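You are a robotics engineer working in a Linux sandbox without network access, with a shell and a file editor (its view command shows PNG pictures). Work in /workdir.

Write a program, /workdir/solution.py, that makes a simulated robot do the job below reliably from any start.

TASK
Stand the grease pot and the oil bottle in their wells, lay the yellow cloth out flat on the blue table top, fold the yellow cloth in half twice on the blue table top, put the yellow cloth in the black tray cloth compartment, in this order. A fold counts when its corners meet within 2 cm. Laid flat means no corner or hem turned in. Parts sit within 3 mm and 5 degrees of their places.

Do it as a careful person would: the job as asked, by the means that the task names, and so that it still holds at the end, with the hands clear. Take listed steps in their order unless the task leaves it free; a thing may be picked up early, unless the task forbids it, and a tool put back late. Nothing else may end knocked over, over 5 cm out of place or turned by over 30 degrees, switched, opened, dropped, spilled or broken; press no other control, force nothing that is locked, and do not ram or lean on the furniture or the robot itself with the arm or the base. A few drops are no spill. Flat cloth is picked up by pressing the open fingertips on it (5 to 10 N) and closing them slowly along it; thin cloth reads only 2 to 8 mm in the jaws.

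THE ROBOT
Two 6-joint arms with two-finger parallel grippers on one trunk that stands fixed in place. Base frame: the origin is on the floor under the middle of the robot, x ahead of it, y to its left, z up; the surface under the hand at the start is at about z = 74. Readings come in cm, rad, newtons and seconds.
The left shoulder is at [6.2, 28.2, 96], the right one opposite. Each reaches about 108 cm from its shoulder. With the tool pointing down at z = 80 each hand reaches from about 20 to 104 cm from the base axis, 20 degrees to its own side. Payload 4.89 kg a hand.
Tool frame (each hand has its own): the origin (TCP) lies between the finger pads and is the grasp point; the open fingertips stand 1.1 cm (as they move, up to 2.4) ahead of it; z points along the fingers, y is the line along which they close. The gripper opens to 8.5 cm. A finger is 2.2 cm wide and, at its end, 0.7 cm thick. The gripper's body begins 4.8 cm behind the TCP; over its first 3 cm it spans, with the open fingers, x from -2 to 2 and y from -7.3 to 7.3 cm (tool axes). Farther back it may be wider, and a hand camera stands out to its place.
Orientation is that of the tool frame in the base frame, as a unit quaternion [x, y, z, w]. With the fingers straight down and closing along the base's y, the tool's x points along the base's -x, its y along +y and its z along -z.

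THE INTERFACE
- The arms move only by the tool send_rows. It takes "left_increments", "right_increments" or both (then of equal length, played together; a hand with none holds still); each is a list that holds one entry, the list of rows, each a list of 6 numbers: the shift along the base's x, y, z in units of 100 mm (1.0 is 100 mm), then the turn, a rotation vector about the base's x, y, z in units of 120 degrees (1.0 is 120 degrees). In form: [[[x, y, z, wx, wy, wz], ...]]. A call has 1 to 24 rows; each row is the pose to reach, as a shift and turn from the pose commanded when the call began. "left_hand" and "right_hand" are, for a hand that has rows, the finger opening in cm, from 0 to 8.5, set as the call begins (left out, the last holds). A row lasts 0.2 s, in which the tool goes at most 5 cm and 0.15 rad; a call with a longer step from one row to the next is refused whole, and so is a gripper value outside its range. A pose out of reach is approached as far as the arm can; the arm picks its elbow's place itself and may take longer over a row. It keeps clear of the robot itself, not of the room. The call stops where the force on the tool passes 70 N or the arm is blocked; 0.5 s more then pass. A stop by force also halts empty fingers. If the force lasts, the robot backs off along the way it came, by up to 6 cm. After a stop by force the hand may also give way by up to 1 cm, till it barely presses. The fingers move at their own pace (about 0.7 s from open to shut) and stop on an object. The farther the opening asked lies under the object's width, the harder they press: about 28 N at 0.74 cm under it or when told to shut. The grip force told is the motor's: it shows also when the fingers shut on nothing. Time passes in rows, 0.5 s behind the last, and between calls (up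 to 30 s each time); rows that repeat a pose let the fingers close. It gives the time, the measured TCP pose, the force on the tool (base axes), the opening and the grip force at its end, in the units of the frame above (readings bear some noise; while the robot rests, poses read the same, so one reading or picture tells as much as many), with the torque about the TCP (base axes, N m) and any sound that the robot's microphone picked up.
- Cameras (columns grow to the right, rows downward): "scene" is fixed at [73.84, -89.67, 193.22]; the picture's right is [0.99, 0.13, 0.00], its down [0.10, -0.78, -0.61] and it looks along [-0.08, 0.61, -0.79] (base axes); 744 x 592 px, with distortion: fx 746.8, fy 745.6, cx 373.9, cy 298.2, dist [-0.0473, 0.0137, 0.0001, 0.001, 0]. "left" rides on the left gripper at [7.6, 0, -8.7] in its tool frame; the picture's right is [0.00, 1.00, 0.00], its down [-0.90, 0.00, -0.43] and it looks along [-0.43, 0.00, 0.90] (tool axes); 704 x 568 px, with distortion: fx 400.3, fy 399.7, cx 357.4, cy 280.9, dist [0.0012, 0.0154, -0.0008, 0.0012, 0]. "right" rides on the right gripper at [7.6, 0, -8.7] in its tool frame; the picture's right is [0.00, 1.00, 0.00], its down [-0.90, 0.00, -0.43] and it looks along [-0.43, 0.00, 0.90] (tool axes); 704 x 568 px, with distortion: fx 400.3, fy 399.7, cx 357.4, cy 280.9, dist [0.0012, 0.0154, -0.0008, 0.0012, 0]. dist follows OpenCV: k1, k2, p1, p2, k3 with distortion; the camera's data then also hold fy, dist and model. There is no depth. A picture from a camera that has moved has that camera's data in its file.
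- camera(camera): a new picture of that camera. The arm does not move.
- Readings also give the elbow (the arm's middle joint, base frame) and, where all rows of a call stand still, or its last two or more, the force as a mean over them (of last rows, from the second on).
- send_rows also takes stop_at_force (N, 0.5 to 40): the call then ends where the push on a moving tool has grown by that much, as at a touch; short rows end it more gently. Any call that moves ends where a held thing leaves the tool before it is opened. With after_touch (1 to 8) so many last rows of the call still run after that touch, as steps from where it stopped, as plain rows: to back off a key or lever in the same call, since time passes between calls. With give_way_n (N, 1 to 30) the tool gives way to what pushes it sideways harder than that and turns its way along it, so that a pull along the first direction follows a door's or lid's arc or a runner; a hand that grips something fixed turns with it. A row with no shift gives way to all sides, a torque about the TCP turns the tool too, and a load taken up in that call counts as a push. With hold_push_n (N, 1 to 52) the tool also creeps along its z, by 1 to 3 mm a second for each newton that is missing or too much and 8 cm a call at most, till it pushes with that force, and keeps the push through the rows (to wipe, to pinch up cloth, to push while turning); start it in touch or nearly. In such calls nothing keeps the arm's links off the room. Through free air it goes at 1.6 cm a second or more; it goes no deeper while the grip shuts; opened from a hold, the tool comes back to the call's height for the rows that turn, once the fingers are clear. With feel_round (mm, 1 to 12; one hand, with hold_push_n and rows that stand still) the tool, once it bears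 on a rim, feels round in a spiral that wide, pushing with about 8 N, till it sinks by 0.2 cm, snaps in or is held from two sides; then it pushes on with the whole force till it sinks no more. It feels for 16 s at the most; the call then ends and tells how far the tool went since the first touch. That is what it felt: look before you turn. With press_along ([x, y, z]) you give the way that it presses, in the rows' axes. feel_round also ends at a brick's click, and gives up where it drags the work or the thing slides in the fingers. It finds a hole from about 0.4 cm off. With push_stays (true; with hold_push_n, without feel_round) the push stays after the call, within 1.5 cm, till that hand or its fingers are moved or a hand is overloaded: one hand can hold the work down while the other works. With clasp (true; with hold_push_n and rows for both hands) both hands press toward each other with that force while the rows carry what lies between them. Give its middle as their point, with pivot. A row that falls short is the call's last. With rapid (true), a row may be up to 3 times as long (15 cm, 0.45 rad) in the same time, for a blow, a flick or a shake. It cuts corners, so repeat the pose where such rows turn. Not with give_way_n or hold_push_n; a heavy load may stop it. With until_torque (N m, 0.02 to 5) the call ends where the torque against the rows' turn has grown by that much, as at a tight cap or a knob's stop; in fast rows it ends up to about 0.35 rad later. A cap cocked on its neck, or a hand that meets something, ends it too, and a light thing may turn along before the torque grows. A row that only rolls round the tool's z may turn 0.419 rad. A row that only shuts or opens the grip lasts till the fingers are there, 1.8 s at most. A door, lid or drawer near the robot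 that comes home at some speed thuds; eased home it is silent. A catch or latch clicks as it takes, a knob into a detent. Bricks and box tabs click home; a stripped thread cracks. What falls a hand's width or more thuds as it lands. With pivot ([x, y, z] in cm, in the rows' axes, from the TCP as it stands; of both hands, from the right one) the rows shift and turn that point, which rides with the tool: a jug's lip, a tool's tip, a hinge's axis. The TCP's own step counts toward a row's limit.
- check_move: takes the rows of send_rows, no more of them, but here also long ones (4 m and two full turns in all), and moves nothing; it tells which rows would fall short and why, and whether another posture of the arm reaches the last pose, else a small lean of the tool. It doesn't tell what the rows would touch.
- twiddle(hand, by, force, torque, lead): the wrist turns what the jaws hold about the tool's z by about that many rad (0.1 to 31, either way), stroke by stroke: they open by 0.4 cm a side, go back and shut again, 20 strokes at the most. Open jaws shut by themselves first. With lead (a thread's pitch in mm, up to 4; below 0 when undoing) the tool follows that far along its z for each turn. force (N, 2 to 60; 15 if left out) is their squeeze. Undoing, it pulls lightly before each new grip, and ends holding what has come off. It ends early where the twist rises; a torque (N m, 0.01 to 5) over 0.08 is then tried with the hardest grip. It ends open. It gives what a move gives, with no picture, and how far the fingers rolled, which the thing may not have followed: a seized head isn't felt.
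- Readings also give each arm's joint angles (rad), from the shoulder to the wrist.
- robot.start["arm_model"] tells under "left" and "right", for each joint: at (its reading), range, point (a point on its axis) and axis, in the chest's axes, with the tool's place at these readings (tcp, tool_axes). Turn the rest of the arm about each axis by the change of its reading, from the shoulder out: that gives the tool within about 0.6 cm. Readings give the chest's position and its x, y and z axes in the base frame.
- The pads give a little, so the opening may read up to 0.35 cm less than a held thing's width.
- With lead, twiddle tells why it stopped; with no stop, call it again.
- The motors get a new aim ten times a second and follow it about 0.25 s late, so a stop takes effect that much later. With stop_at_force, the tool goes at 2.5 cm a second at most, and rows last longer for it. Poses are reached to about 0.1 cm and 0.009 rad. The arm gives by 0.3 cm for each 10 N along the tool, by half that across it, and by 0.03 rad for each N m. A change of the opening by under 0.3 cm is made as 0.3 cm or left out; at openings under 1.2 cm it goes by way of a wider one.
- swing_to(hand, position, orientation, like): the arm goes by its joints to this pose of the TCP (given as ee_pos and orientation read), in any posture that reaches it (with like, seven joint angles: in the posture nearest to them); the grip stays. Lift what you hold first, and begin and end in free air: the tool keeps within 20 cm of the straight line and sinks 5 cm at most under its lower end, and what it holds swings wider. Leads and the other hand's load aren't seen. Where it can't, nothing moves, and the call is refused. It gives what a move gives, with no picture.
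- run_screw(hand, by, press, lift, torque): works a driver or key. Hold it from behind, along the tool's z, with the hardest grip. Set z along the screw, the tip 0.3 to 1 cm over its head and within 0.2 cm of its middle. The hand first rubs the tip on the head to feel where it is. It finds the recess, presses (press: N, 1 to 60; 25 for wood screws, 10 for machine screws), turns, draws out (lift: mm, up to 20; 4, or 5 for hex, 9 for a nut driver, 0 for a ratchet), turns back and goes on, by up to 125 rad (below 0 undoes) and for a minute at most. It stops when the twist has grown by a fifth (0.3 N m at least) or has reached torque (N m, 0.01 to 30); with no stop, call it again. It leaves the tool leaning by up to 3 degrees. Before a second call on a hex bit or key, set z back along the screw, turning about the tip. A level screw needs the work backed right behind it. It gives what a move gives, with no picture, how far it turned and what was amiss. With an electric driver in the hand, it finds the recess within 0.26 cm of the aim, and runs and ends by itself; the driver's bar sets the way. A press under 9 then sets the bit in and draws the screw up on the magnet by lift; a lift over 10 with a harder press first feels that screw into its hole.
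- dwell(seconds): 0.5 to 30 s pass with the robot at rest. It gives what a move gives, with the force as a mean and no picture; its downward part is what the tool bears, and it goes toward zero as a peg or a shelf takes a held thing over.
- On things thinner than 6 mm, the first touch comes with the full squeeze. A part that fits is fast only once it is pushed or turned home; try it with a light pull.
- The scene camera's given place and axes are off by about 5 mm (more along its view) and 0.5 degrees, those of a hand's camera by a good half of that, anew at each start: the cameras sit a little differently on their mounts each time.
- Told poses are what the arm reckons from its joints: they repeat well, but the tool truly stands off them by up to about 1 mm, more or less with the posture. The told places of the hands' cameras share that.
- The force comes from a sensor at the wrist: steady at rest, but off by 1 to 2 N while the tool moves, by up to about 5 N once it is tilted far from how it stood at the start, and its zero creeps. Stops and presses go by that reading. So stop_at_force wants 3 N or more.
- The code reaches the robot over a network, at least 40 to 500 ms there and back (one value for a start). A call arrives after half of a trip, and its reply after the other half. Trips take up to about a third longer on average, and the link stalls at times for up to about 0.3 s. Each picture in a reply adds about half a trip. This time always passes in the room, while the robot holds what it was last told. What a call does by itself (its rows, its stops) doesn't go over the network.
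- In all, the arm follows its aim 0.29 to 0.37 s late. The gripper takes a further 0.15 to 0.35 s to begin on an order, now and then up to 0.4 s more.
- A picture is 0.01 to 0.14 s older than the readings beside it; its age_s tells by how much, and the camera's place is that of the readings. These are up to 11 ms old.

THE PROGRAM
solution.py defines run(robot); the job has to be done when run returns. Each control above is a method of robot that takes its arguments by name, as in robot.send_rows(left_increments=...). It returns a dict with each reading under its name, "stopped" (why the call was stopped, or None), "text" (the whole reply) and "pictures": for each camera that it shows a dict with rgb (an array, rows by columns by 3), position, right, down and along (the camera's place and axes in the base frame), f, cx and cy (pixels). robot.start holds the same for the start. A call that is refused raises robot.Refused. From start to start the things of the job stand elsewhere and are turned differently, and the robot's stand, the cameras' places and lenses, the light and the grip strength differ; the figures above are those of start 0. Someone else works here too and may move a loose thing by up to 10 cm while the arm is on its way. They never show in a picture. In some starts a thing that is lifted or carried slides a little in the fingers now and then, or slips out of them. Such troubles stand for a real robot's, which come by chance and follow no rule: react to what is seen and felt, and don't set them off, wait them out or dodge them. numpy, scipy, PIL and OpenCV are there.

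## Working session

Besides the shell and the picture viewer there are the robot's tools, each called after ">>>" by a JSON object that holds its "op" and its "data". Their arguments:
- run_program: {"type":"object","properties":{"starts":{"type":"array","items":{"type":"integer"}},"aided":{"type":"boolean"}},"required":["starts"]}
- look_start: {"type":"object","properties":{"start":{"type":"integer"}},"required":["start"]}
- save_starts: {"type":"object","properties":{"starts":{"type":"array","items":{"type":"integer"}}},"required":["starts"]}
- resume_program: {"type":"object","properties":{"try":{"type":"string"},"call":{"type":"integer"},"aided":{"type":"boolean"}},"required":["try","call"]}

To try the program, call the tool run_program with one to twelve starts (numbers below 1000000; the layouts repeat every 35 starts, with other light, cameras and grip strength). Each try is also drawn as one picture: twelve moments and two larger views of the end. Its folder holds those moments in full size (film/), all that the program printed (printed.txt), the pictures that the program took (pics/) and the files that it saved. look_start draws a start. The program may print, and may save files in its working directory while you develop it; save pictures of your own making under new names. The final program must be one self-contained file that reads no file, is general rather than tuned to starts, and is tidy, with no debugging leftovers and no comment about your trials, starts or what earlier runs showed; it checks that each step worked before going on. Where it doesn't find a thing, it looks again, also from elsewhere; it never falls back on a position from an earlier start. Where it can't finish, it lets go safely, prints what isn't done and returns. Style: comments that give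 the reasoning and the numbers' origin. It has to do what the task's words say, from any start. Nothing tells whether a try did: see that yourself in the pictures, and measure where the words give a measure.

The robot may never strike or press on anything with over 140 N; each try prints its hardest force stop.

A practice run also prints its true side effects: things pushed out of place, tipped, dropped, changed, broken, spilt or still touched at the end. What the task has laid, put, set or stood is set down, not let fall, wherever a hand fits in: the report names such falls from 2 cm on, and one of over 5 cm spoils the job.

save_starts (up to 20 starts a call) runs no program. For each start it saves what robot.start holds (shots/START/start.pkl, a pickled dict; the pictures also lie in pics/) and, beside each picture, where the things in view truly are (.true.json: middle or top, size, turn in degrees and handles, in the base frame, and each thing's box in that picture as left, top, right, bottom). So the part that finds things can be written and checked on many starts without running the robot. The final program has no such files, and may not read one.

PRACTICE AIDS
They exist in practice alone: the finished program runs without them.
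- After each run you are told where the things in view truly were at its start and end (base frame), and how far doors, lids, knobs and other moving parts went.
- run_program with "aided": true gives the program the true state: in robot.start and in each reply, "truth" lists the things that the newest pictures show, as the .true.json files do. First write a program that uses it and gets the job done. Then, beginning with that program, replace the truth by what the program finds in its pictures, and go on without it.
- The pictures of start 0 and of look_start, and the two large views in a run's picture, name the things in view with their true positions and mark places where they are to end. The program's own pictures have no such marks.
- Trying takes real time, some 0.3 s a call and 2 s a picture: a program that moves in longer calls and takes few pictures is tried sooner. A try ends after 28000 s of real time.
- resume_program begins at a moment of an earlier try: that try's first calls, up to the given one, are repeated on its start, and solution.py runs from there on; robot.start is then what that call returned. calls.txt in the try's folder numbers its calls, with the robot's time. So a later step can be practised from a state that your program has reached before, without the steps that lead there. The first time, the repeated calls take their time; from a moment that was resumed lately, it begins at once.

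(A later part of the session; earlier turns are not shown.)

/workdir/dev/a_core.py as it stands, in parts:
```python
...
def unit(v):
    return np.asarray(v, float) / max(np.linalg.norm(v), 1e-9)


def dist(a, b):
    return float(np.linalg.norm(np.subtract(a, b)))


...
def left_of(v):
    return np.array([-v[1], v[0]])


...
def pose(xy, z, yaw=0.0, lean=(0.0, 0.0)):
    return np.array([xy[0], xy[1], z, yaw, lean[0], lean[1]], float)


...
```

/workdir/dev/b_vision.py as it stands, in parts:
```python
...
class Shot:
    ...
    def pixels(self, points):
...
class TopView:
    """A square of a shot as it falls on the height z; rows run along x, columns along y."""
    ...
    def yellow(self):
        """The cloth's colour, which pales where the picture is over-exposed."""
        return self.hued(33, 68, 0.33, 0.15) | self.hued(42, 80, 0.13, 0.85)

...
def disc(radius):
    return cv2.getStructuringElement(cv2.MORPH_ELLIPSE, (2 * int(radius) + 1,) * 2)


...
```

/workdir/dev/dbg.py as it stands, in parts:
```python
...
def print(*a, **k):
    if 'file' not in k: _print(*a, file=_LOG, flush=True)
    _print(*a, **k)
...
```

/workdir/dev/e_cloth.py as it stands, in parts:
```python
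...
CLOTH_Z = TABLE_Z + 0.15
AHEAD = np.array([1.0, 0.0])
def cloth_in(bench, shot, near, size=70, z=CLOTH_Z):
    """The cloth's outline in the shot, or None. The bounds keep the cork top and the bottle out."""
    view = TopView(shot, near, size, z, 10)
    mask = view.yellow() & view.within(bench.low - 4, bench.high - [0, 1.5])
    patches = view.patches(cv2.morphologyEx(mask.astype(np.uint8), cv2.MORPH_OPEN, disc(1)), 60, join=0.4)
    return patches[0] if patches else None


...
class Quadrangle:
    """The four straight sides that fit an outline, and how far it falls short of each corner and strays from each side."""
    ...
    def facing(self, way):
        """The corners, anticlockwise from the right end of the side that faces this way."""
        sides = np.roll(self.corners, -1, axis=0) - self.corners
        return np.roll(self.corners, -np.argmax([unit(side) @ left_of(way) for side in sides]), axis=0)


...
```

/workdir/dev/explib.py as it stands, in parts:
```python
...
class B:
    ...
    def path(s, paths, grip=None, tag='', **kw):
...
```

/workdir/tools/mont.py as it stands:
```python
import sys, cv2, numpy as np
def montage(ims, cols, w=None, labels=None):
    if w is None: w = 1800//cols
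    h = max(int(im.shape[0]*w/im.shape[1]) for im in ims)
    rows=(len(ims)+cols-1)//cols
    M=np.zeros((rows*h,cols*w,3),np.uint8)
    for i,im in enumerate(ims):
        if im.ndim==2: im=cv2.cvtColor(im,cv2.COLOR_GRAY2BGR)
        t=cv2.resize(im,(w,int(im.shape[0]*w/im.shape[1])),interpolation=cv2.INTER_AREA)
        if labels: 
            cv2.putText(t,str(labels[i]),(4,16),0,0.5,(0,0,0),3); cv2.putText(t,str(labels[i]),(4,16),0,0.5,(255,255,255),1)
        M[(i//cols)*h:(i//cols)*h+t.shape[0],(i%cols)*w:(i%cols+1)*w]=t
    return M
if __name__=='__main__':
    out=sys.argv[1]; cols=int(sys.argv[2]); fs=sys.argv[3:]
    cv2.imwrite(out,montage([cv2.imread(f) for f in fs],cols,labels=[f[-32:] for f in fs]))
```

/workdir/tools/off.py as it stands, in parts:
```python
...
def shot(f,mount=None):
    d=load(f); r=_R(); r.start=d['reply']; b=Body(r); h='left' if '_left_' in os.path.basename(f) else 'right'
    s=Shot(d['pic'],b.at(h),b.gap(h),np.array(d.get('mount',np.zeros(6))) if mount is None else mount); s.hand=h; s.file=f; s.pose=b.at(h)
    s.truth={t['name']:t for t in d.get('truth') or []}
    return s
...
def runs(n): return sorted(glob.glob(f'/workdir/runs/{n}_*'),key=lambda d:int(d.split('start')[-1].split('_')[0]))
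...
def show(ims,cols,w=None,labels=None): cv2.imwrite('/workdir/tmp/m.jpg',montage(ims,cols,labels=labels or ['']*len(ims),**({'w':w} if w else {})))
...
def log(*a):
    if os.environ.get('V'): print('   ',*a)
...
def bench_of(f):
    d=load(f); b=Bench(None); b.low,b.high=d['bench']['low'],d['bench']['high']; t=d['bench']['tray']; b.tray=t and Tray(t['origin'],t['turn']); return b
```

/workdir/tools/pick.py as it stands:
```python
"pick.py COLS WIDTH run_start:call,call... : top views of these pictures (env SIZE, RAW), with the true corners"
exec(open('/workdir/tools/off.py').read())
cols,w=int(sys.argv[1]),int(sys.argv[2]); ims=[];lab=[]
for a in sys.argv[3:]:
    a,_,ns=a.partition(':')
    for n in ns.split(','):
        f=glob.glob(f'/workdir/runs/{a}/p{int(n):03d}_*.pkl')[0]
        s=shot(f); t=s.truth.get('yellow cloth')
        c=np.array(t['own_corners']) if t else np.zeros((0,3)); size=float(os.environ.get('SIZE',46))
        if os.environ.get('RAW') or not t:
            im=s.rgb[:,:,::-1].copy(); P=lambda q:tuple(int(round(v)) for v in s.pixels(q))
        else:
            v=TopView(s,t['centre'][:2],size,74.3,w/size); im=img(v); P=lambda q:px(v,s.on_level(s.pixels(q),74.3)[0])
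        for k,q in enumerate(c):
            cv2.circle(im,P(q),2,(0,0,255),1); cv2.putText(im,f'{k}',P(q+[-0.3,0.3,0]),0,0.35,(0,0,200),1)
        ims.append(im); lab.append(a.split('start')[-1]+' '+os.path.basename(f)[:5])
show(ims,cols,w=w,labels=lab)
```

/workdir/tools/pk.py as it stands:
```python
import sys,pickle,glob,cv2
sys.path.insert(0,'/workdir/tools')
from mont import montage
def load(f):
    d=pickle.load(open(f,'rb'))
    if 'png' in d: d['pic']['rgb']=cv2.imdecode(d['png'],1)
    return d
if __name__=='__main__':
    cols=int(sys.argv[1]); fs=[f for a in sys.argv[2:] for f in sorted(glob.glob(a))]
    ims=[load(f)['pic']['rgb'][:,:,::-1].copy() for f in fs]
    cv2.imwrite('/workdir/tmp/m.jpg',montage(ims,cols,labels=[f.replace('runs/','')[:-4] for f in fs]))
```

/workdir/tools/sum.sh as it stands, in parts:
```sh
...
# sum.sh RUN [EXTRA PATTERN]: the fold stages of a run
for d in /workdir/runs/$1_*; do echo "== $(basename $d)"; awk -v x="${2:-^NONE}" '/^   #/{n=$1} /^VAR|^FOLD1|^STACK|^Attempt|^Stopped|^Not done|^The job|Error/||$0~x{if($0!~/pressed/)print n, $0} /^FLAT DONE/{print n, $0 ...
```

View /workdir/tmp/m.jpg

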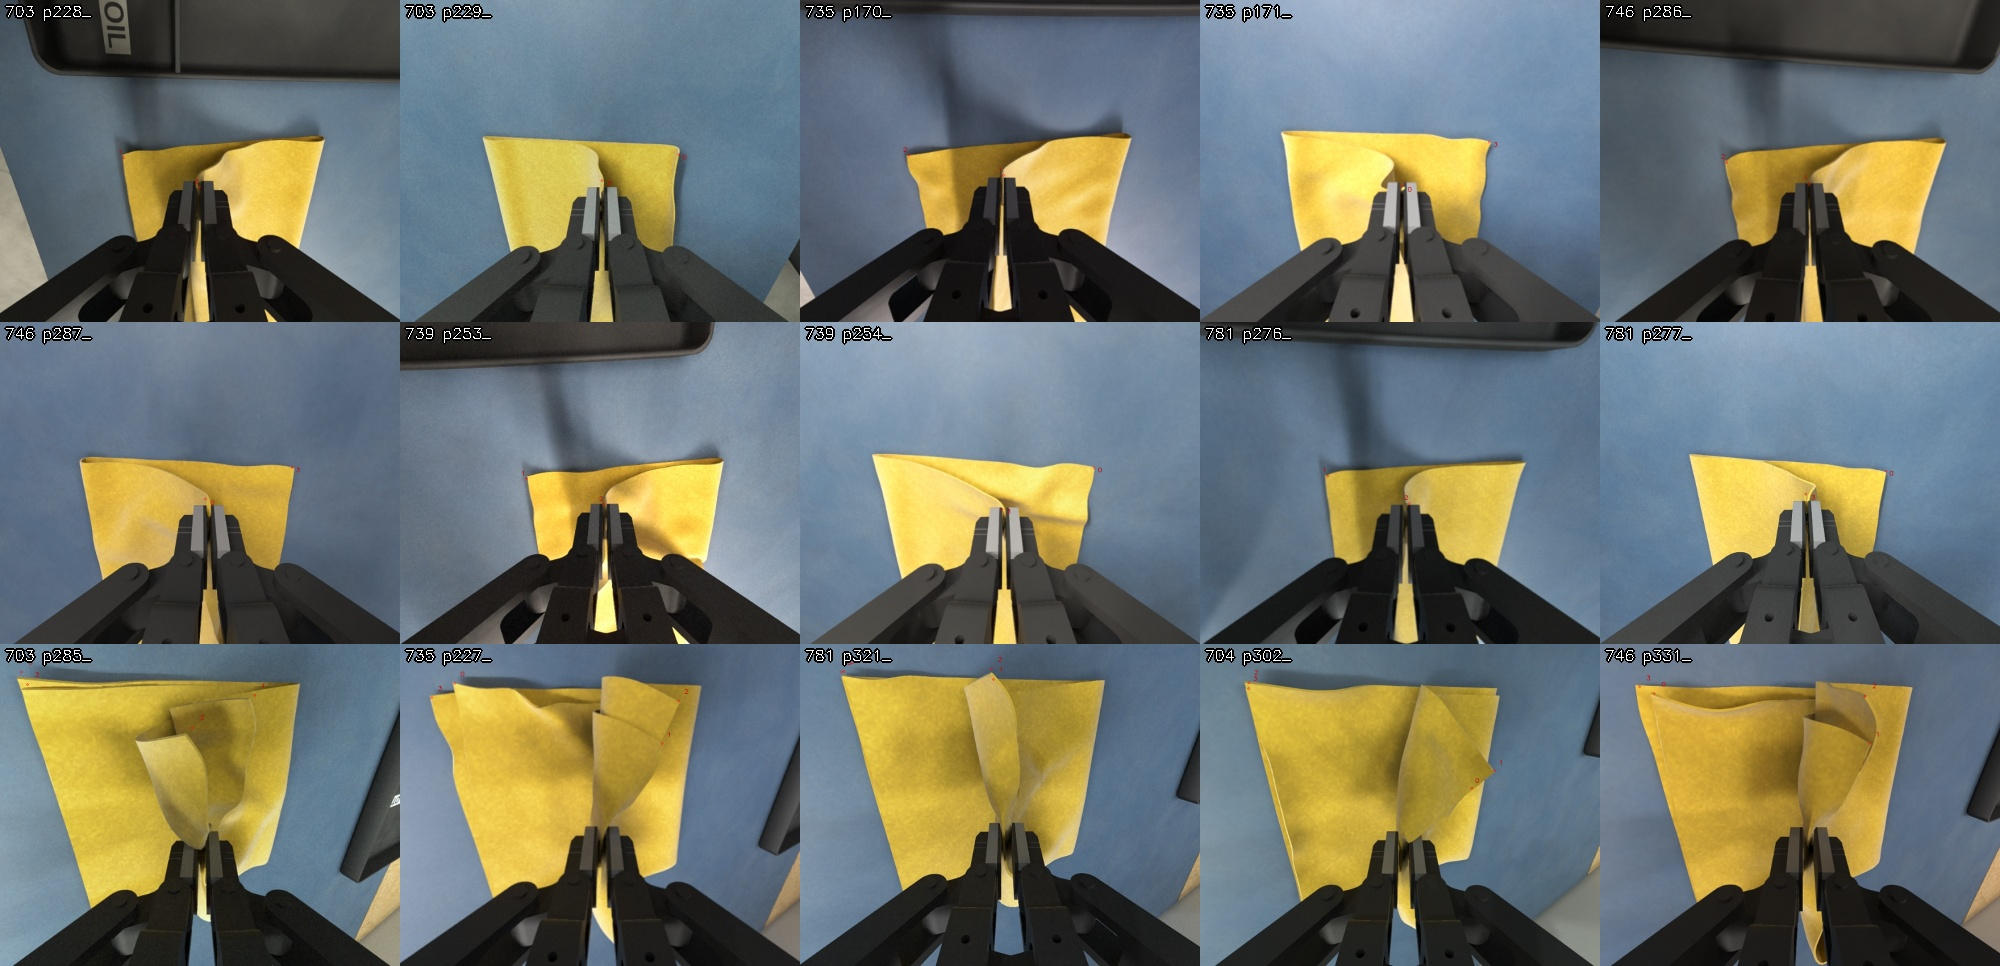

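```bash
cd /workdir; cat > tmp/f2.py <<'E'
exec(open('/workdir/tools/off.py').read())
import re
def arr(s): return np.array([float(x) for x in s.strip('[]').split()])
for run in sys.argv[1:]:
  for d in runs(run):
    L=open(d+'/log.txt').read().split('\n')
    idx=[i for i,l in enumerate(L) if l.startswith('FLAT DONE')]
    if not idx: continue
    i=idx[0]; seg=[]
    for l in L[i:]:
        seg.append(l)
        if l.startswith('FOLD1 smoothed2'): break
    else: continue
    flat=[l for l in L[:i] if 'PIC' in l and 'find_cloth' in l][-1]; n0=int(flat.split()[0][1:])
    s0=shot(glob.glob(f'{d}/p{n0:03d}_*')[0]); b=bench_of(s0.file); cl=cloth_in(b,s0,np.array(s0.truth['yellow cloth']['centre'][:2]))
    rg,lg,left,right=Quadrangle(cl).facing(-AHEAD); way=unit(rg+lg-left-right); aside=unit(right+rg-left-lg)
    f1=[l for l in seg if l.startswith('FOLD1')][-1]; tb=[arr(x) for x in re.findall(r'\[[^\]]*\]',f1)[:2]]
    pics=[(k,int(l.split()[0][1:])) for k,l in enumerate(seg) if 'PIC' in l and 'shift_of' in l]
    rel=[l for l in seg[pics[-1][0]:] if ' n=' in l][0]; rp={m[0]:np.array(eval(m[1])) for m in re.findall(r' ([lr]) (\[[^\]]*\])',rel)}
    c0=np.array(s0.truth['yellow cloth']['own_corners'])
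    for k,n in pics:
        s=shot(glob.glob(f'{d}/p{n:03d}_*')[0]); 
        g,st,asd,e=(lg,left,-aside,tb[0]) if dist(s.pose[:2],lg)<dist(s.pose[:2],rg) else (rg,right,aside,tb[1])
        ax=np.array([way,asd])
        def rim(z):
            view=TopView(s,(g+(g+st)/2)/2,30,z,15); m=cv2.morphologyEx(view.yellow().astype(np.uint8),cv2.MORPH_OPEN,disc(2))
            r=(m>cv2.erode(m,disc(1)))&(cv2.erode(view.seen.astype(np.uint8),disc(4))>0); return (view.places[r]-g)@ax.T
        o=rim(CLOTH_Z+0.1); hem=np.median(o[(np.abs(o[:,0])<2.5)&(np.abs(o[:,1]+2.8)<1.5),0])
        o=rim(74.8); cr=np.median(o[(np.abs(o[:,0]+17)<5)&(np.abs(o[:,1]+2.8)<1.5),0])
        Lf=dist(g,st); trav=(rp[s.hand[0]][:2]-s.pose[:2])@way
        Lt=dist(*[c0[np.argmin(np.linalg.norm(c0[:,:2]-q,axis=1))][:2] for q in (g,st)])
        print(d.split('/')[-1],s.hand[0],f'L {Lf:.1f} Lt {Lt:.1f} B {hem-cr:.2f} trav {trav:.2f} z {s.pose[2]-74:.1f}>{rp[s.hand[0]][2]-74:.1f} lean {np.linalg.norm(s.pose[4:]):.2f} pred {2*(hem-cr)-31.3-trav:.1f} {2*(hem-cr)-Lf-trav:.1f}  short {-e[:2]@way:.1f}  side {e[:2]@asd:.1f}')
E
python3 tmp/f2.py 063 064
```

```text
063_start700 l L 31.3 Lt 30.9 B 16.93 trav 4.98 z 6.3>2.2 lean 0.32 pred -2.4 -2.5  short 0.2  side 0.3
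063_start700 r L 31.3 Lt 31.4 B 16.40 trav 4.79 z 6.3>2.3 lean 0.32 pred -3.3 -3.3  short 0.2  side 0.2
063_start702 l L 31.7 Lt 31.3 B 16.01 trav 4.22 z 6.3>2.2 lean 0.32 pred -3.5 -3.9  short 0.4  side 1.1
063_start702 r L 30.9 Lt 30.0 B 15.85 trav 4.12 z 6.2>2.3 lean 0.32 pred -3.7 -3.3  short -0.2  side 0.9
063_start703 l L 31.1 Lt 31.0 B 15.70 trav 4.64 z 6.4>2.5 lean 0.16 pred -4.5 -4.3  short -1.0  side 0.6
063_start703 r L 31.4 Lt 31.2 B 15.52 trav 4.78 z 6.5>2.6 lean 0.16 pred -5.0 -5.1  short -0.2  side 0.2
063_start736 l L 31.2 Lt 31.3 B 16.16 trav 4.45 z 6.4>2.6 lean 0.15 pred -3.4 -3.4  short -0.2  side 0.2
063_start736 r L 30.1 Lt 29.5 B 15.55 trav 4.60 z 6.2>2.5 lean 0.16 pred -4.8 -3.6  short 0.4  side 0.5
063_start737 l L 30.9 Lt 31.2 B 16.09 trav 4.97 z 6.4>2.5 lean 0.16 pred -4.1 -3.7  short 0.2  side 0.2
063_start737 r L 31.4 Lt 31.1 B 16.61 trav 4.67 z 6.4>2.5 lean 0.16 pred -2.8 -2.8  short -0.3  side -0.2
063_start738 l L 30.4 Lt 29.6 B 15.72 trav 4.52 z 6.2>2.5 lean 0.16 pred -4.4 -3.5  short 1.6  side 2.1
063_start738 r L 31.9 Lt 31.0 B 17.33 trav 4.77 z 6.5>2.5 lean 0.16 pred -1.4 -2.0  short -0.0  side 1.1
063_start739 l L 30.5 Lt 30.0 B 15.86 trav 4.67 z 5.9>2.0 lean 0.48 pred -4.2 -3.5  short 0.4  side 5.6
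063_start739 r L 31.3 Lt 31.1 B 17.00 trav 4.64 z 6.1>2.1 lean 0.48 pred -1.9 -2.0  short 0.1  side 1.9
064_start703 l L 31.3 Lt 31.0 B 15.49 trav 2.20 z 4.9>2.6 lean 0.18 pred -2.5 -2.6  short 0.4  side -0.0
064_start703 r L 30.7 Lt 30.0 B 14.39 trav 2.05 z 4.8>2.5 lean 0.18 pred -4.6 -4.0  short -0.1  side 0.4
064_start704 l L 31.3 Lt 31.6 B 15.34 trav 2.36 z 4.9>2.5 lean 0.18 pred -3.0 -3.0  short -0.3  side -0.0
064_start704 r L 31.5 Lt 31.5 B 15.72 trav 2.45 z 4.9>2.5 lean 0.18 pred -2.3 -2.5  short 0.2  side 0.4
064_start711 l L 30.9 Lt 30.8 B 15.29 trav 2.71 z 4.8>2.6 lean 0.18 pred -3.4 -3.1  short 2.1  side -0.1
064_start711 r L 31.2 Lt 31.1 B 15.26 trav 2.39 z 4.9>2.5 lean 0.18 pred -3.2 -3.1  short -0.2  side 0.6
064_start735 l L 31.5 Lt 31.4 B 17.06 trav 3.17 z 4.9>2.5 lean 0.18 pred -0.4 -0.6  short -0.5  side 1.0
064_start735 r L 31.3 Lt 31.0 B 15.92 trav 2.73 z 4.9>2.5 lean 0.18 pred -2.2 -2.2  short 1.7  side 0.3
064_start738 l L 29.8 Lt 29.7 B 15.51 trav 2.57 z 4.7>2.5 lean 0.18 pred -2.8 -1.3  short 0.8  side 0.2
064_start738 r L 31.5 Lt 31.2 B 16.35 trav 2.69 z 5.0>2.5 lean 0.18 pred -1.3 -1.4  short 0.2  side 0.2
064_start739 l L 31.4 Lt 30.8 B 15.73 trav 2.22 z 4.9>2.5 lean 0.18 pred -2.1 -2.1  short 1.1  side 1.4
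064_start739 r L 30.5 Lt 30.7 B 16.47 trav 2.75 z 4.7>2.5 lean 0.18 pred -1.1 -0.4  short 1.2  side -0.4
064_start746 l L 31.1 Lt 31.2 B 16.80 trav 2.50 z 4.8>2.5 lean 0.18 pred -0.2 0.0  short 0.2  side 0.5
064_start746 r L 31.1 Lt 31.5 B 16.23 trav 2.75 z 4.9>2.6 lean 0.18 pred -1.6 -1.4  short 1.9  side -0.2
064_start781 l L 31.2 Lt 31.1 B 15.06 trav 2.59 z 4.8>2.5 lean 0.17 pred -3.8 -3.6  short 0.0  side 0.0
064_start781 r L 31.4 Lt 31.1 B 15.14 trav 2.37 z 4.9>2.5 lean 0.18 pred -3.4 -3.5  short 0.1  side 0.2
```

```bash
cd /workdir; cat > tmp/f3.py <<'E'
exec(open('/workdir/tools/off.py').read())
import re
ims=[];lab=[]
for run in sys.argv[1:]:
  for d in runs(run):
    L=open(d+'/log.txt').read().split('\n')
    idx=[i for i,l in enumerate(L) if l.startswith('FOLD1 smoothed2')]
    if not idx: continue
    i=idx[0]; seg=[]
    for l in L[i:]:
        seg.append(l)
        if l.startswith('STACK smoothed4'): break
    else: continue
    flat=[l for l in L[:i] if 'PIC' in l and 'find_cloth' in l][-1]; n0=int(flat.split()[0][1:])
    s0=shot(glob.glob(f'{d}/p{n0:03d}_*')[0]); b=bench_of(s0.file); cl=cloth_in(b,s0,np.array(s0.truth['yellow cloth']['centre'][:2]),70,74.25)
    rg,lg,left,right=Quadrangle(cl).facing(-left_of(AHEAD)); way=unit(rg+lg-left-right); aside=unit(right+rg-left-lg)
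    st=np.array([x[1] for x in eval(seg[-1][seg[-1].index('['):])]) # fr fl nl nr
    pics=[(k,int(l.split()[0][1:])) for k,l in enumerate(seg) if 'PIC' in l and 'shift_of' in l]
    rel=[l for l in seg[pics[-1][0]:] if ' n=' in l][0]; rp={m[0]:np.array(eval(m[1])) for m in re.findall(r' ([lr]) (\[[^\]]*\])',rel)}
    for k,n in pics:
        s=shot(glob.glob(f'{d}/p{n:03d}_*')[0]); g=rg; ax=np.array([way,aside])
        def rim(z):
            view=TopView(s,(g+(g+right)/2)/2,30,z,15); m=cv2.morphologyEx(view.yellow().astype(np.uint8),cv2.MORPH_OPEN,disc(2))
            r=(m>cv2.erode(m,disc(1)))&(cv2.erode(view.seen.astype(np.uint8),disc(4))>0); return (view.places[r]-g)@ax.T
        o=rim(CLOTH_Z+0.1); hem=np.median(o[(np.abs(o[:,0])<2.5)&(np.abs(o[:,1]+2.8)<1.5),0])
        o=rim(74.8); crs=[np.median(o[(np.abs(o[:,0]+17)<5)&(np.abs(o[:,1]+a)<w),0]) for a,w in ((1.2,.5),(2.8,1.5),(7,1.5))]
        Lf=dist(g,right); trav=(rp[s.hand[0]][:2]-s.pose[:2])@way
        e=(st[1]+st[2]-st[0]-st[3])/2
        print(d.split('/')[-1],s.hand[0],f'L {Lf:.1f} 2B-L {(2*(hem-np.array(crs))-Lf).round(1)} trav {trav:.2f} z {s.pose[2]-74:.1f}>{rp[s.hand[0]][2]-74:.1f} lean {np.linalg.norm(s.pose[4:]):.2f}  short {-e[:2]@way:.1f}  side {e[:2]@aside:.1f}',[l for l in seg if l.startswith('SHIFT')][0][6:25],[l for l in seg if l.startswith('PINCH')][0][-25:],[l for l in seg if l.startswith('PINCH')][0][12:34])
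E
python3 tmp/f3.py 063 064 2>/dev/null; RAW=1 python3 tools/pick.py 4 480 064_start703:264,285,290,300 064_start704:307,317 064_start739:303 064_start746:336
```

```text
064_start703 r L 31.9 2B-L [1.4 1.6 2.3] trav 1.89 z 4.1>2.0 lean 0.54  short -1.0  side -2.1 right [-1.19 -0.23] 0.44, 21.5), 0.39, 21.9)]  (3.5, 0.7, 0.08, 1.5)
064_start704 r L 31.2 2B-L [3.3 3.2 3.8] trav 2.96 z 4.4>2.0 lean 0.55  short 0.7  side -0.2 right [-0.29 -0.15] (0.71, 10.3), 0.69, 9.6)]  (3.2, 0.6, 0.08, 0.7)
064_start711 r L 31.3 2B-L [3.5 3.5 3.5] trav 2.78 z 4.2>2.0 lean 0.54  short 1.2  side -0.6 right [-0.17 -0.18] 0.75, 19.0), 0.65, 15.6)]  (3.5, 0.7, 0.08, 1.5)
064_start735 r L 31.1 2B-L [3.3 3.2 3.2] trav 2.83 z 4.4>2.0 lean 0.54  short 0.6  side 0.1 right [-0.46  0.03] (0.64, 13.0), 0.6, 12.2)]  (3.2, 0.6, 0.08, 0.7)
064_start738 r L 31.7 2B-L [nan nan nan] trav 2.67 z 4.4>2.0 lean 0.53  short 8.7  side 1.1 right [-0.43 -0.25]  (0.6, 3.4), 0.24, 21.4)]  (3.2, 0.6, 0.08, 0.7)
064_start739 r L 31.5 2B-L [3.9 4.1 4.5] trav 2.74 z 4.0>2.1 lean 0.54  short 0.8  side -0.6 right [-0.19 -0.04] (0.76, 15.2), 0.4, 41.0)]  (3.5, 0.7, 0.08, 1.5)
064_start746 r L 31.7 2B-L [3.9 3.9 3.7] trav 2.65 z 4.3>2.1 lean 0.54  short 0.7  side -0.7 right [-0.45 -0.03]  (0.63, 6.5), 0.63, 5.5)]  (3.2, 0.6, 0.08, 0.7)
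064_start781 r L 31.8 2B-L [3. 3. 3.] trav 2.52 z 4.4>2.0 lean 0.54  short 0.7  side -0.1 right [-0.65 -0.19] 0.63, 19.8), 0.63, 18.7)]  (3.2, 0.6, 0.08, 0.7)
```

View /workdir/tmp/m.jpg

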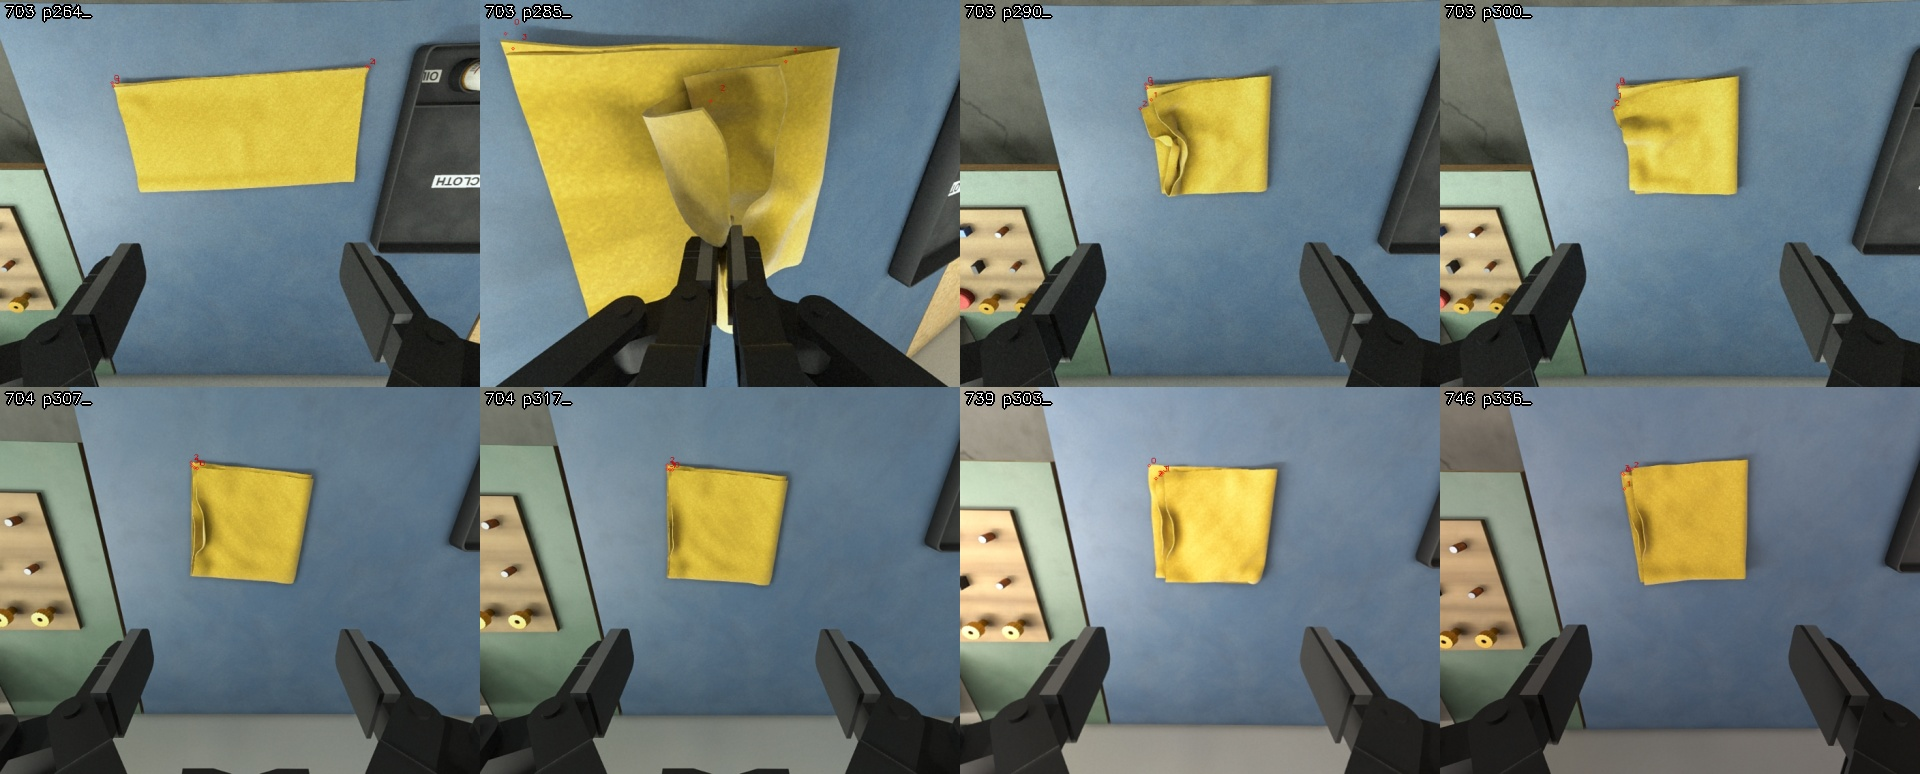

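```bash
cd /workdir; for s in 700 702 737 711 772; do echo "== $s"; awk '/^   #/{n=$1} /^CLOTH|^QUAD|^TIP|^PAIR|^FETCH|^FLAT/{print n,$0}' runs/064_start$s/log.txt | sed -E 's/CLOTH ([0-9]+) \(\[\[.*\]\], (True|False), ([0-9.]+)\).*/CLOTH \1 \2/; s/PAIR [-0-9.]+ \[\(\[[^]]*\], ([0-9.]+), [^)]*\), \(\[[^]]*\], ([0-9.]+), [^)]*\)\]/PAIR \1 \2/; s/  */ /g' | awk '/TIP/{printf "%s(%.1f,%.1f|%s) ", $3,$4,$5,substr($6,3); t=1; next} {if(t)print ""; t=0; if($2=="CLOTH")printf "%s ",$0; else print}' | cut -c1-420; done
```

```text
== 700
#65 CLOTH 292 ([[68.7, -2.6, 74.4], [59.7, 1.5, 74.1], [52.6, 11.4, 75.2], [59.2, -12.0, 74.1]], 0.3, 80.8) [(1.2, '3:0.2'), (2.0, '2:0.4'), (2.5, '0:2.3'), (2.9, '0:3.7'), (7.9, '3:6.2')] #65 PAIR 12.0 1.2 -0.4 
#85 CLOTH 299 ([[76.9, -14.8, 74.1], [69.2, -7.1, 74.5], [42.7, -8.2, 74.1], [64.7, -11.7, 74.2]], 0.3, 79.1) [(3.6, '2:0.1'), (3.8, '0:1.4'), (4.4, '0:5.2'), (7.2, '1:0.3'), (9.2, '0:2.8')] #85 PAIR 3.6 7.2 -1.6 flip
#114 CLOTH 967 ([[73.5, -29.4, 74.1], [43.4, -25.2, 74.2], [44.8, 3.7, 75.3], [73.6, 1.4, 76.3]], 0.97, 76.3) [(0.9, '0:0.3'), (1.8, '3:1.2'), (2.2, '2:0.2'), (5.7, '1:0.5')] 0(0.1,0.0|0.2/0.0) 1(1.7,2.1|1.6/2.2) 2(1.0,0.9|2.0/1.2) 3(1.7,0.9|2.4/0.1) 1(0.5,0.8|0.4/0.8) 2(0.5,0.8|1.9/0.9) 3(2.0,0.4|5.6/0.0) 1(0.5,0.8|0.3/0.8) 2(0.8,0.9|1.5/1.0) 3(1.6,0.5|3.4/0.0) 1(0.2,0.0|0.1/0.1) 2(0.3,0.7|0.3/0.8) 
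#283 QUAD 978 [30.5 31.6 31.5 31.6] [1.8 0. 0.4 0.2] [0.1 0.1 0.1 0.1] ridges 0 1:3.2/0.0 0:0.2/0.0 3:0.1/0.1 2:0.3/0.8
#283 PAIR 1.3 0.9 0.1 flip
#309 CLOTH 983 ([[44.4, -26.4, 75.5], [73.3, -26.2, 75.6], [76.6, 3.4, 74.1], [45.1, 5.2, 74.1]], 0.99, 75.6) [(0.7, '3:0.2'), (1.2, '0:0.2'), (1.3, '2:0.5'), (3.8, '1:1.3')] 0(1.9,0.8|2.5/1.5) 1(0.4,0.1|0.5/0.0) 2(0.3,0.1|1.2/0.0) 3(0.9,1.3|3.1/1.4) 0(0.7,0.9|0.8/1.0) 3(1.0,1.2|3.0/1.5) 
== 702
#66 CLOTH 271 ([[59.5, -8.3, 74.1], [49.8, -6.9, 74.1], [48.3, 2.7, 75.3], [47.6, -21.0, 74.1]], 0.27, 80.4) [(1.2, '3:0.1'), (3.3, '0:3.4'), (5.5, '2:0.4')] #66 PAIR 3.3 1.2 0.9 flip
#86 CLOTH 913 ([[44.6, 5.5, 74.8], [70.7, 4.6, 74.1], [75.0, -25.1, 74.2], [45.0, -25.7, 75.4]], 0.91, 76.5) [(0.9, '2:0.1'), (1.3, '3:0.4'), (3.2, '1:1.5'), (6.6, '0:0.2')] 0(0.1,0.2|0.6/0.1) 1(1.0,0.4|2.7/0.0) 2(0.2,0.2|4.6/0.6) 3(2.3,0.4|3.6/1.3) 1(1.1,0.1|2.0/0.0) 3(0.4,0.9|0.4/1.0) 3(0.4,1.0|0.5/1.1) 3(0.4,0.9|0.5/1.1) 3(0.5,0.8|0.6/0.9) 
#197 QUAD 998 [31.3 31.9 31.6 31.6] [0. 0.4 0.1 0.9] [0.1 0.1 0.2 0.2] ridges 0 0:0.4/0.1 3:0.6/0.9 2:0.4/0.1 1:2.0/0.0
#197 PAIR 1.2 1.4 1.5 flip
#217 CLOTH 303 ([[63.0, -5.4, 74.2], [74.0, 2.4, 77.2], [45.7, 4.3, 74.5], [72.2, 7.4, 74.8]], 0.29, 77.8) [(4.6, '3:0.4'), (4.6, '1:9.8'), (5.2, '2:1.1')] #217 PAIR 5.2 4.6 -1.7 flip
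#236 CLOTH 989 ([[74.1, -25.4, 74.4], [74.2, 5.5, 75.1], [43.6, 6.3, 75.5], [44.1, -23.1, 76.0]], 0.98, 76.0) [(1.3, '0:0.2'), (2.1, '1:0.6'), (3.0, '2:0.5'), (4.1, '3:1.7')] 0(0.1,0.3|0.2/0.3) 1(0.9,0.6|1.1/1.0) 2(0.4,1.3|2.0/1.5) 3(3.7,0.9|4.8/1.9) 1(0.9,0.6|1.1/1.0) 2(0.1,0.2|0.2/0.5) 3(1.7,0.9|1.9/1.9) 3(0.7,0.6|1.2/0.6) 3(0.8,1.3|0.6/1.3) 3(0.3,0.3|0.3/0.4) 
#368 QUAD 1005 [31.8 31.5 31.9 31.6] [0.3 0. 0.3 0.1] [0.1 0.3 0.1 0.2] ridges 0 3:0.3/0.4 0:0.1/0.3 1:1.0/1.0 2:0.2/0.5
#368 PAIR 0.9 1.1 1.6 flip
#386 CLOTH 989 ([[44.8, 5.1, 75.5], [74.6, 4.7, 74.1], [75.1, -26.5, 74.8], [45.0, -26.2, 75.3]], 0.98, 75.5) [(1.4, '0:0.2'), (1.5, '3:0.2'), (2.0, '2:0.4'), (3.7, '1:0.9')] 0(0.1,0.8|0.3/0.7) 1(0.6,0.1|0.7/0.0) 
== 737
#78 CLOTH 255 ([[59.5, -8.3, 74.1], [49.8, -6.9, 74.1], [48.3, 2.7, 75.3], [47.6, -21.0, 74.1]], 0.27, 80.4) [(1.2, '3:0.2'), (3.0, '0:3.0'), (5.8, '2:0.1'), (7.4, '3:6.9'), (9.0, '1:5.9'), (13.4, '3:6.2')] #78 PAIR 3.0 1.2 0.9 flip
#107 CLOTH 942 ([[43.0, 3.6, 75.5], [73.4, 6.5, 74.1], [76.1, -25.0, 74.2], [45.5, -24.7, 74.8]], 0.95, 76.0) [(0.9, '2:0.2'), (1.0, '1:0.2'), (3.5, '3:0.9'), (6.5, '0:0.1')] 0(0.0,0.1|0.2/0.1) 1(0.2,0.0|0.3/0.0) 2(0.2,1.4|1.7/1.4) 3(0.9,0.1|1.8/0.7) 2(0.6,0.2|1.9/0.2) 3(0.9,0.4|1.7/0.8) 2(0.0,0.3|0.5/0.3) 
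#173 QUAD 978 [31.6 31.3 31.1 31.1] [0.1 0.6 0.2 0.2] [0.3 0.1 0.2 0.1] ridges 0 0:0.5/0.3 3:1.0/0.8 2:0.2/0.1 1:0.2/0.0
#173 PAIR 0.9 0.9 -0.1 flip
#190 CLOTH 986 ([[75.0, 5.7, 74.3], [44.6, 5.1, 75.7], [44.7, -26.1, 75.3], [74.5, -25.4, 74.1]], 0.97, 75.7) [(1.1, '1:0.2'), (1.4, '0:0.0'), (2.3, '2:0.2'), (4.1, '3:0.5')] 0(0.8,0.4|0.7/0.0) 1(0.1,0.2|2.7/0.2) 2(2.6,0.8|3.4/1.6) 3(1.2,0.8|4.0/1.3) 0(1.1,0.5|0.8/0.0) 2(0.7,1.2|0.8/1.3) 3(0.2,0.8|2.0/0.8) 2(0.8,1.3|0.9/1.3) 3(0.4,1.0|0.5/1.1) 2(0.3,0.9|0.4/0.9) 3(0.3,0.6|1.0/0.7) 2(0.3,0.7|0.2/0.7) 
#360 QUAD 998 [31.8 31.6 31.6 31.4] [0.2 0.5 0.2 0.1] [0.1 0.2 0.2 0.1] ridges 0 2:0.2/0.7 3:0.8/0.0 0:0.2/0.1 1:0.2/0.7
#360 PAIR 1.1 1.7 -1.5 flip
#377 CLOTH 991 ([[44.4, -26.1, 75.4], [44.3, 5.1, 75.3], [75.0, 5.3, 74.1], [74.0, -25.4, 74.8]], 1.0, 75.4) [(1.2, '0:0.2'), (1.2, '1:0.2'), (2.5, '2:0.3'), (3.9, '3:0.8')] 0(0.9,0.2|1.3/0.7) 1(0.3,0.0|3.3/0.0) 2(3.2,0.7|3.9/1.2) 3(0.0,0.0|11.5/1.5) 0(0.9,0.1|1.2/0.7) 2(2.1,5.2|1.7/4.2) 2(2.0,5.3|1.8/4.2) 2(2.0,5.2|1.9/4.2) 2(2.0,5.3|1.9/4.2) 
#444 QUAD 974 [31.6 31.6 31.1 30.6] [0.5 0.7 0.3 0.3] [0.2 0.1 0.5 0.3] ridges 0 0:0.9/1.5 3:1.3/0.7 2:0.2/0.0 1:1.9/4.2
#444 PAIR 3.6 1.1 1.6 flip
#462 CLOTH 989 ([[44.8, -26.3, 75.4], [74.6, -26.2, 74.8], [74.4, 5.3, 75.1], [44.7, 3.7, 75.0]], 0.99, 76.0) [(0.6, '0:0.3'), (1.1, '2:0.5'), (1.3, '1:0.3')] 0(0.5,0.7|0.6/0.7) 1(0.4,0.9|0.6/1.0) 
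== 711
#98 CLOTH 233 ([[56.7, -6.7, 74.3], [48.3, -1.7, 74.1], [49.0, 3.0, 75.7], [45.9, -14.2, 74.1]], 0.24, 80.2) [(1.2, '3:0.2'), (3.7, '2:4.7'), (7.0, '0:3.3'), (8.0, '3:6.1'), (11.8, '2:2.2'), (13.4, '2:2.8')] #98 PAIR 3.7 1.2 -0.0 
#117 CLOTH 734 ([[72.1, -30.0, 74.4], [65.0, -1.6, 74.1], [48.4, -3.0, 77.1], [44.2, -28.8, 74.9]], 0.74, 77.4) [(0.9, '0:0.2'), (1.6, '2:1.5'), (5.5, '1:7.4'), (5.6, '3:0.7'), (6.5, '2:3.2')] #117 PAIR 1.6 5.6 0.2 
#136 CLOTH 909 ([[73.4, -32.5, 74.3], [72.0, -0.8, 74.2], [44.3, 0.3, 75.6], [42.8, -29.6, 74.1]], 0.91, 76.3) [(0.8, '0:0.2'), (1.0, '1:0.2'), (5.3, '3:0.4'), (8.2, '2:0.8')] 0(-0.1,0.2|0.4/0.2) 1(0.3,0.2|0.7/0.1) 2(1.1,1.5|2.5/1.5) 3(1.0,-0.0|1.4/0.0) 2(0.5,1.0|0.3/1.1) 3(1.4,0.1|1.8/0.0) 2(0.2,0.7|0.3/0.8) 
#209 QUAD 974 [31.6 31.1 31. 31.3] [0. 1.3 0.2 0.4] [0.2 0.1 0.2 0.2] ridges 0 2:0.3/0.8 3:1.2/0.0 0:0.3/0.2 1:0.3/0.0
#209 PAIR 1.1 0.7 -0.0 flip
#226 CLOTH 984 ([[43.9, -31.1, 75.5], [44.2, 0.2, 75.7], [74.8, 0.5, 74.1], [73.4, -29.9, 75.4]], 0.97, 75.7) [(1.1, '1:0.3'), (1.5, '2:0.2'), (1.7, '0:0.2'), (4.8, '3:1.3')] 0(1.9,1.2|1.6/1.3) 1(0.2,-0.1|0.0/0.0) 2(1.4,1.3|2.2/1.6) 3(1.3,1.1|4.0/1.1) 0(0.6,0.7|0.3/0.7) 2(1.4,0.9|1.9/0.9) 3(0.3,0.8|1.3/0.8) 0(0.5,0.6|0.2/0.7) 2(0.4,0.5|0.3/0.6) 3(0.3,0.7|0.1/0.8) 
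#356 QUAD 972 [31.4 31.2 31.1 30.9] [0.3 0.2 0. 0.1] [0.2 0.2 0.3 0.2] ridges 0 1:0.4/0.6 0:0.0/0.8 3:0.2/0.7 2:0.3/0.0
#356 FLAT DONE
== 772
#66 CLOTH 227 ([[59.5, -8.3, 74.1], [49.8, -6.9, 74.1], [48.3, 2.7, 75.3], [47.6, -21.0, 74.1]], 0.27, 80.4) [(2.7, '3:6.3'), (3.8, '0:3.1'), (6.1, '2:0.3'), (7.5, '0:1.7'), (13.8, '1:5.6')] #66 PAIR 3.8 2.7 1.2 flip
#87 CLOTH 782 ([[41.5, 1.8, 74.1], [72.3, -2.6, 74.1], [66.4, -32.5, 74.5], [52.2, -26.3, 74.3]], 0.79, 76.3) [(0.9, '1:0.3'), (1.2, '2:0.3'), (1.9, '3:7.7'), (2.6, '0:0.4')] #87 PAIR 0.9 1.2 0.2 flip
#106 CLOTH 978 ([[75.7, 4.2, 74.6], [45.6, 4.3, 75.9], [43.5, -26.5, 74.4], [74.7, -27.1, 74.1]], 0.98, 75.9) [(0.8, '0:0.4'), (1.1, '3:0.2'), (1.2, '2:0.5'), (2.0, '1:0.2')] 0(0.3,0.2|0.2/0.0) 1(-0.2,0.6|0.6/0.5) 2(0.9,1.6|0.9/1.8) 3(0.0,0.0|0.1/0.2) 2(0.6,1.5|0.3/1.4) 2(2.0,4.7|0.9/3.8) 2(1.9,4.6|1.1/3.8) 2(1.9,4.6|1.1/3.8) 
#178 QUAD 948 [31.5 31.7 29.4 30.8] [0.8 0.6 0.2 0.4] [0.4 0.3 0.5 0.5] ridges 32 2:0.5/0.2 3:0.6/0.0 0:0.8/0.6 1:1.2/3.8
#178 PAIR 1.0 1.0 0.1 flip
#195 CLOTH 985 ([[44.0, 5.3, 74.8], [75.2, 4.8, 74.1], [74.9, -26.8, 74.2], [44.9, -26.1, 75.4]], 0.99, 75.4) [(1.2, '0:0.2'), (1.7, '1:0.3'), (1.7, '2:0.2'), (1.8, '3:0.5')] 0(0.1,0.2|0.1/0.1) 1(0.2,0.1|0.1/0.0) 2(0.2,0.7|0.2/0.7) 3(0.7,0.7|1.4/1.3) 3(0.7,1.2|0.6/1.3) 3(0.7,1.3|0.9/1.3) 3(0.5,0.9|0.4/0.8) 3(0.4,0.8|0.3/0.8) 
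#290 QUAD 986 [31.4 31.5 31.4 31.3] [0.2 0. 0.4 0. ] [0.1 0.2 0.1 0.1] ridges 0 3:0.3/0.8 2:0.1/0.3 1:0.2/0.0 0:0.3/0.6
#290 FLAT DONE
```

```bash
cd /workdir; cat > tmp/c2.py <<'E'
exec(open('/workdir/tools/off.py').read())
def straight(shot,corner,axes,z,scale=20):
    steps=np.arange(-6*scale,2*scale)/scale
    u,v=np.meshgrid(steps,steps,indexing='ij'); xy=corner+np.dstack([u,v])@axes
    where=shot.pixels(np.dstack([xy,np.full(u.shape,z)])).astype(np.float32)
    return cv2.remap(shot.rgb.astype(np.float32)/255,where,None,cv2.INTER_CUBIC),steps
ims=[];lab=[]
tags=sys.argv[1].split(',')
for d in runs('064'):
    for tag in tags:
      for f in sorted(glob.glob(d+f'/p*corner-{tag}.pkl')):
        n=int(os.path.basename(f)[1:4]); g=[x for x in sorted(glob.glob(d+'/p*find_cloth*')) if int(os.path.basename(x)[1:4])<n][-1]
        s0=shot(g); b=bench_of(g); z=74.25 if 'two' in tag else 74.5 if 'four' in tag else 74.9
        cl=cloth_in(b,s0,np.array(s0.truth['yellow cloth']['centre'][:2]),70,z)
        c=Quadrangle(cl).facing(-AHEAD if 'two' in tag else -left_of(AHEAD)); k=int('two1' in tag)
        axes=np.array([unit(c[k]-c[3-k]),unit(c[k]-c[k^1])])
        s=shot(f); rgb,steps=straight(s,c[k],axes,z)
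        L=np.log(rgb[...,:2].sum(2).clip(0)+0.05)
        e=[np.abs(cv2.GaussianBlur(X,(0,0),sigmaX=5,sigmaY=1.0)-cv2.GaussianBlur(X,(0,0),sigmaX=5,sigmaY=2.5)) for X in (L,L.T.copy())]
        im=np.dstack([e[0],0*e[0],e[1].T])/0.025
        ims+= [(rgb[...,::-1].clip(0,1)*255).astype(np.uint8),(im.clip(0,1)*255).astype(np.uint8)]; lab+=[d.split('start')[-1]+' '+tag,'']
show(ims,int(sys.argv[2]),w=int(sys.argv[3]),labels=lab)
E
python3 tmp/c2.py two0-0,two1-0,four-0,tray-0 12 160
```

```text
(no output)
```

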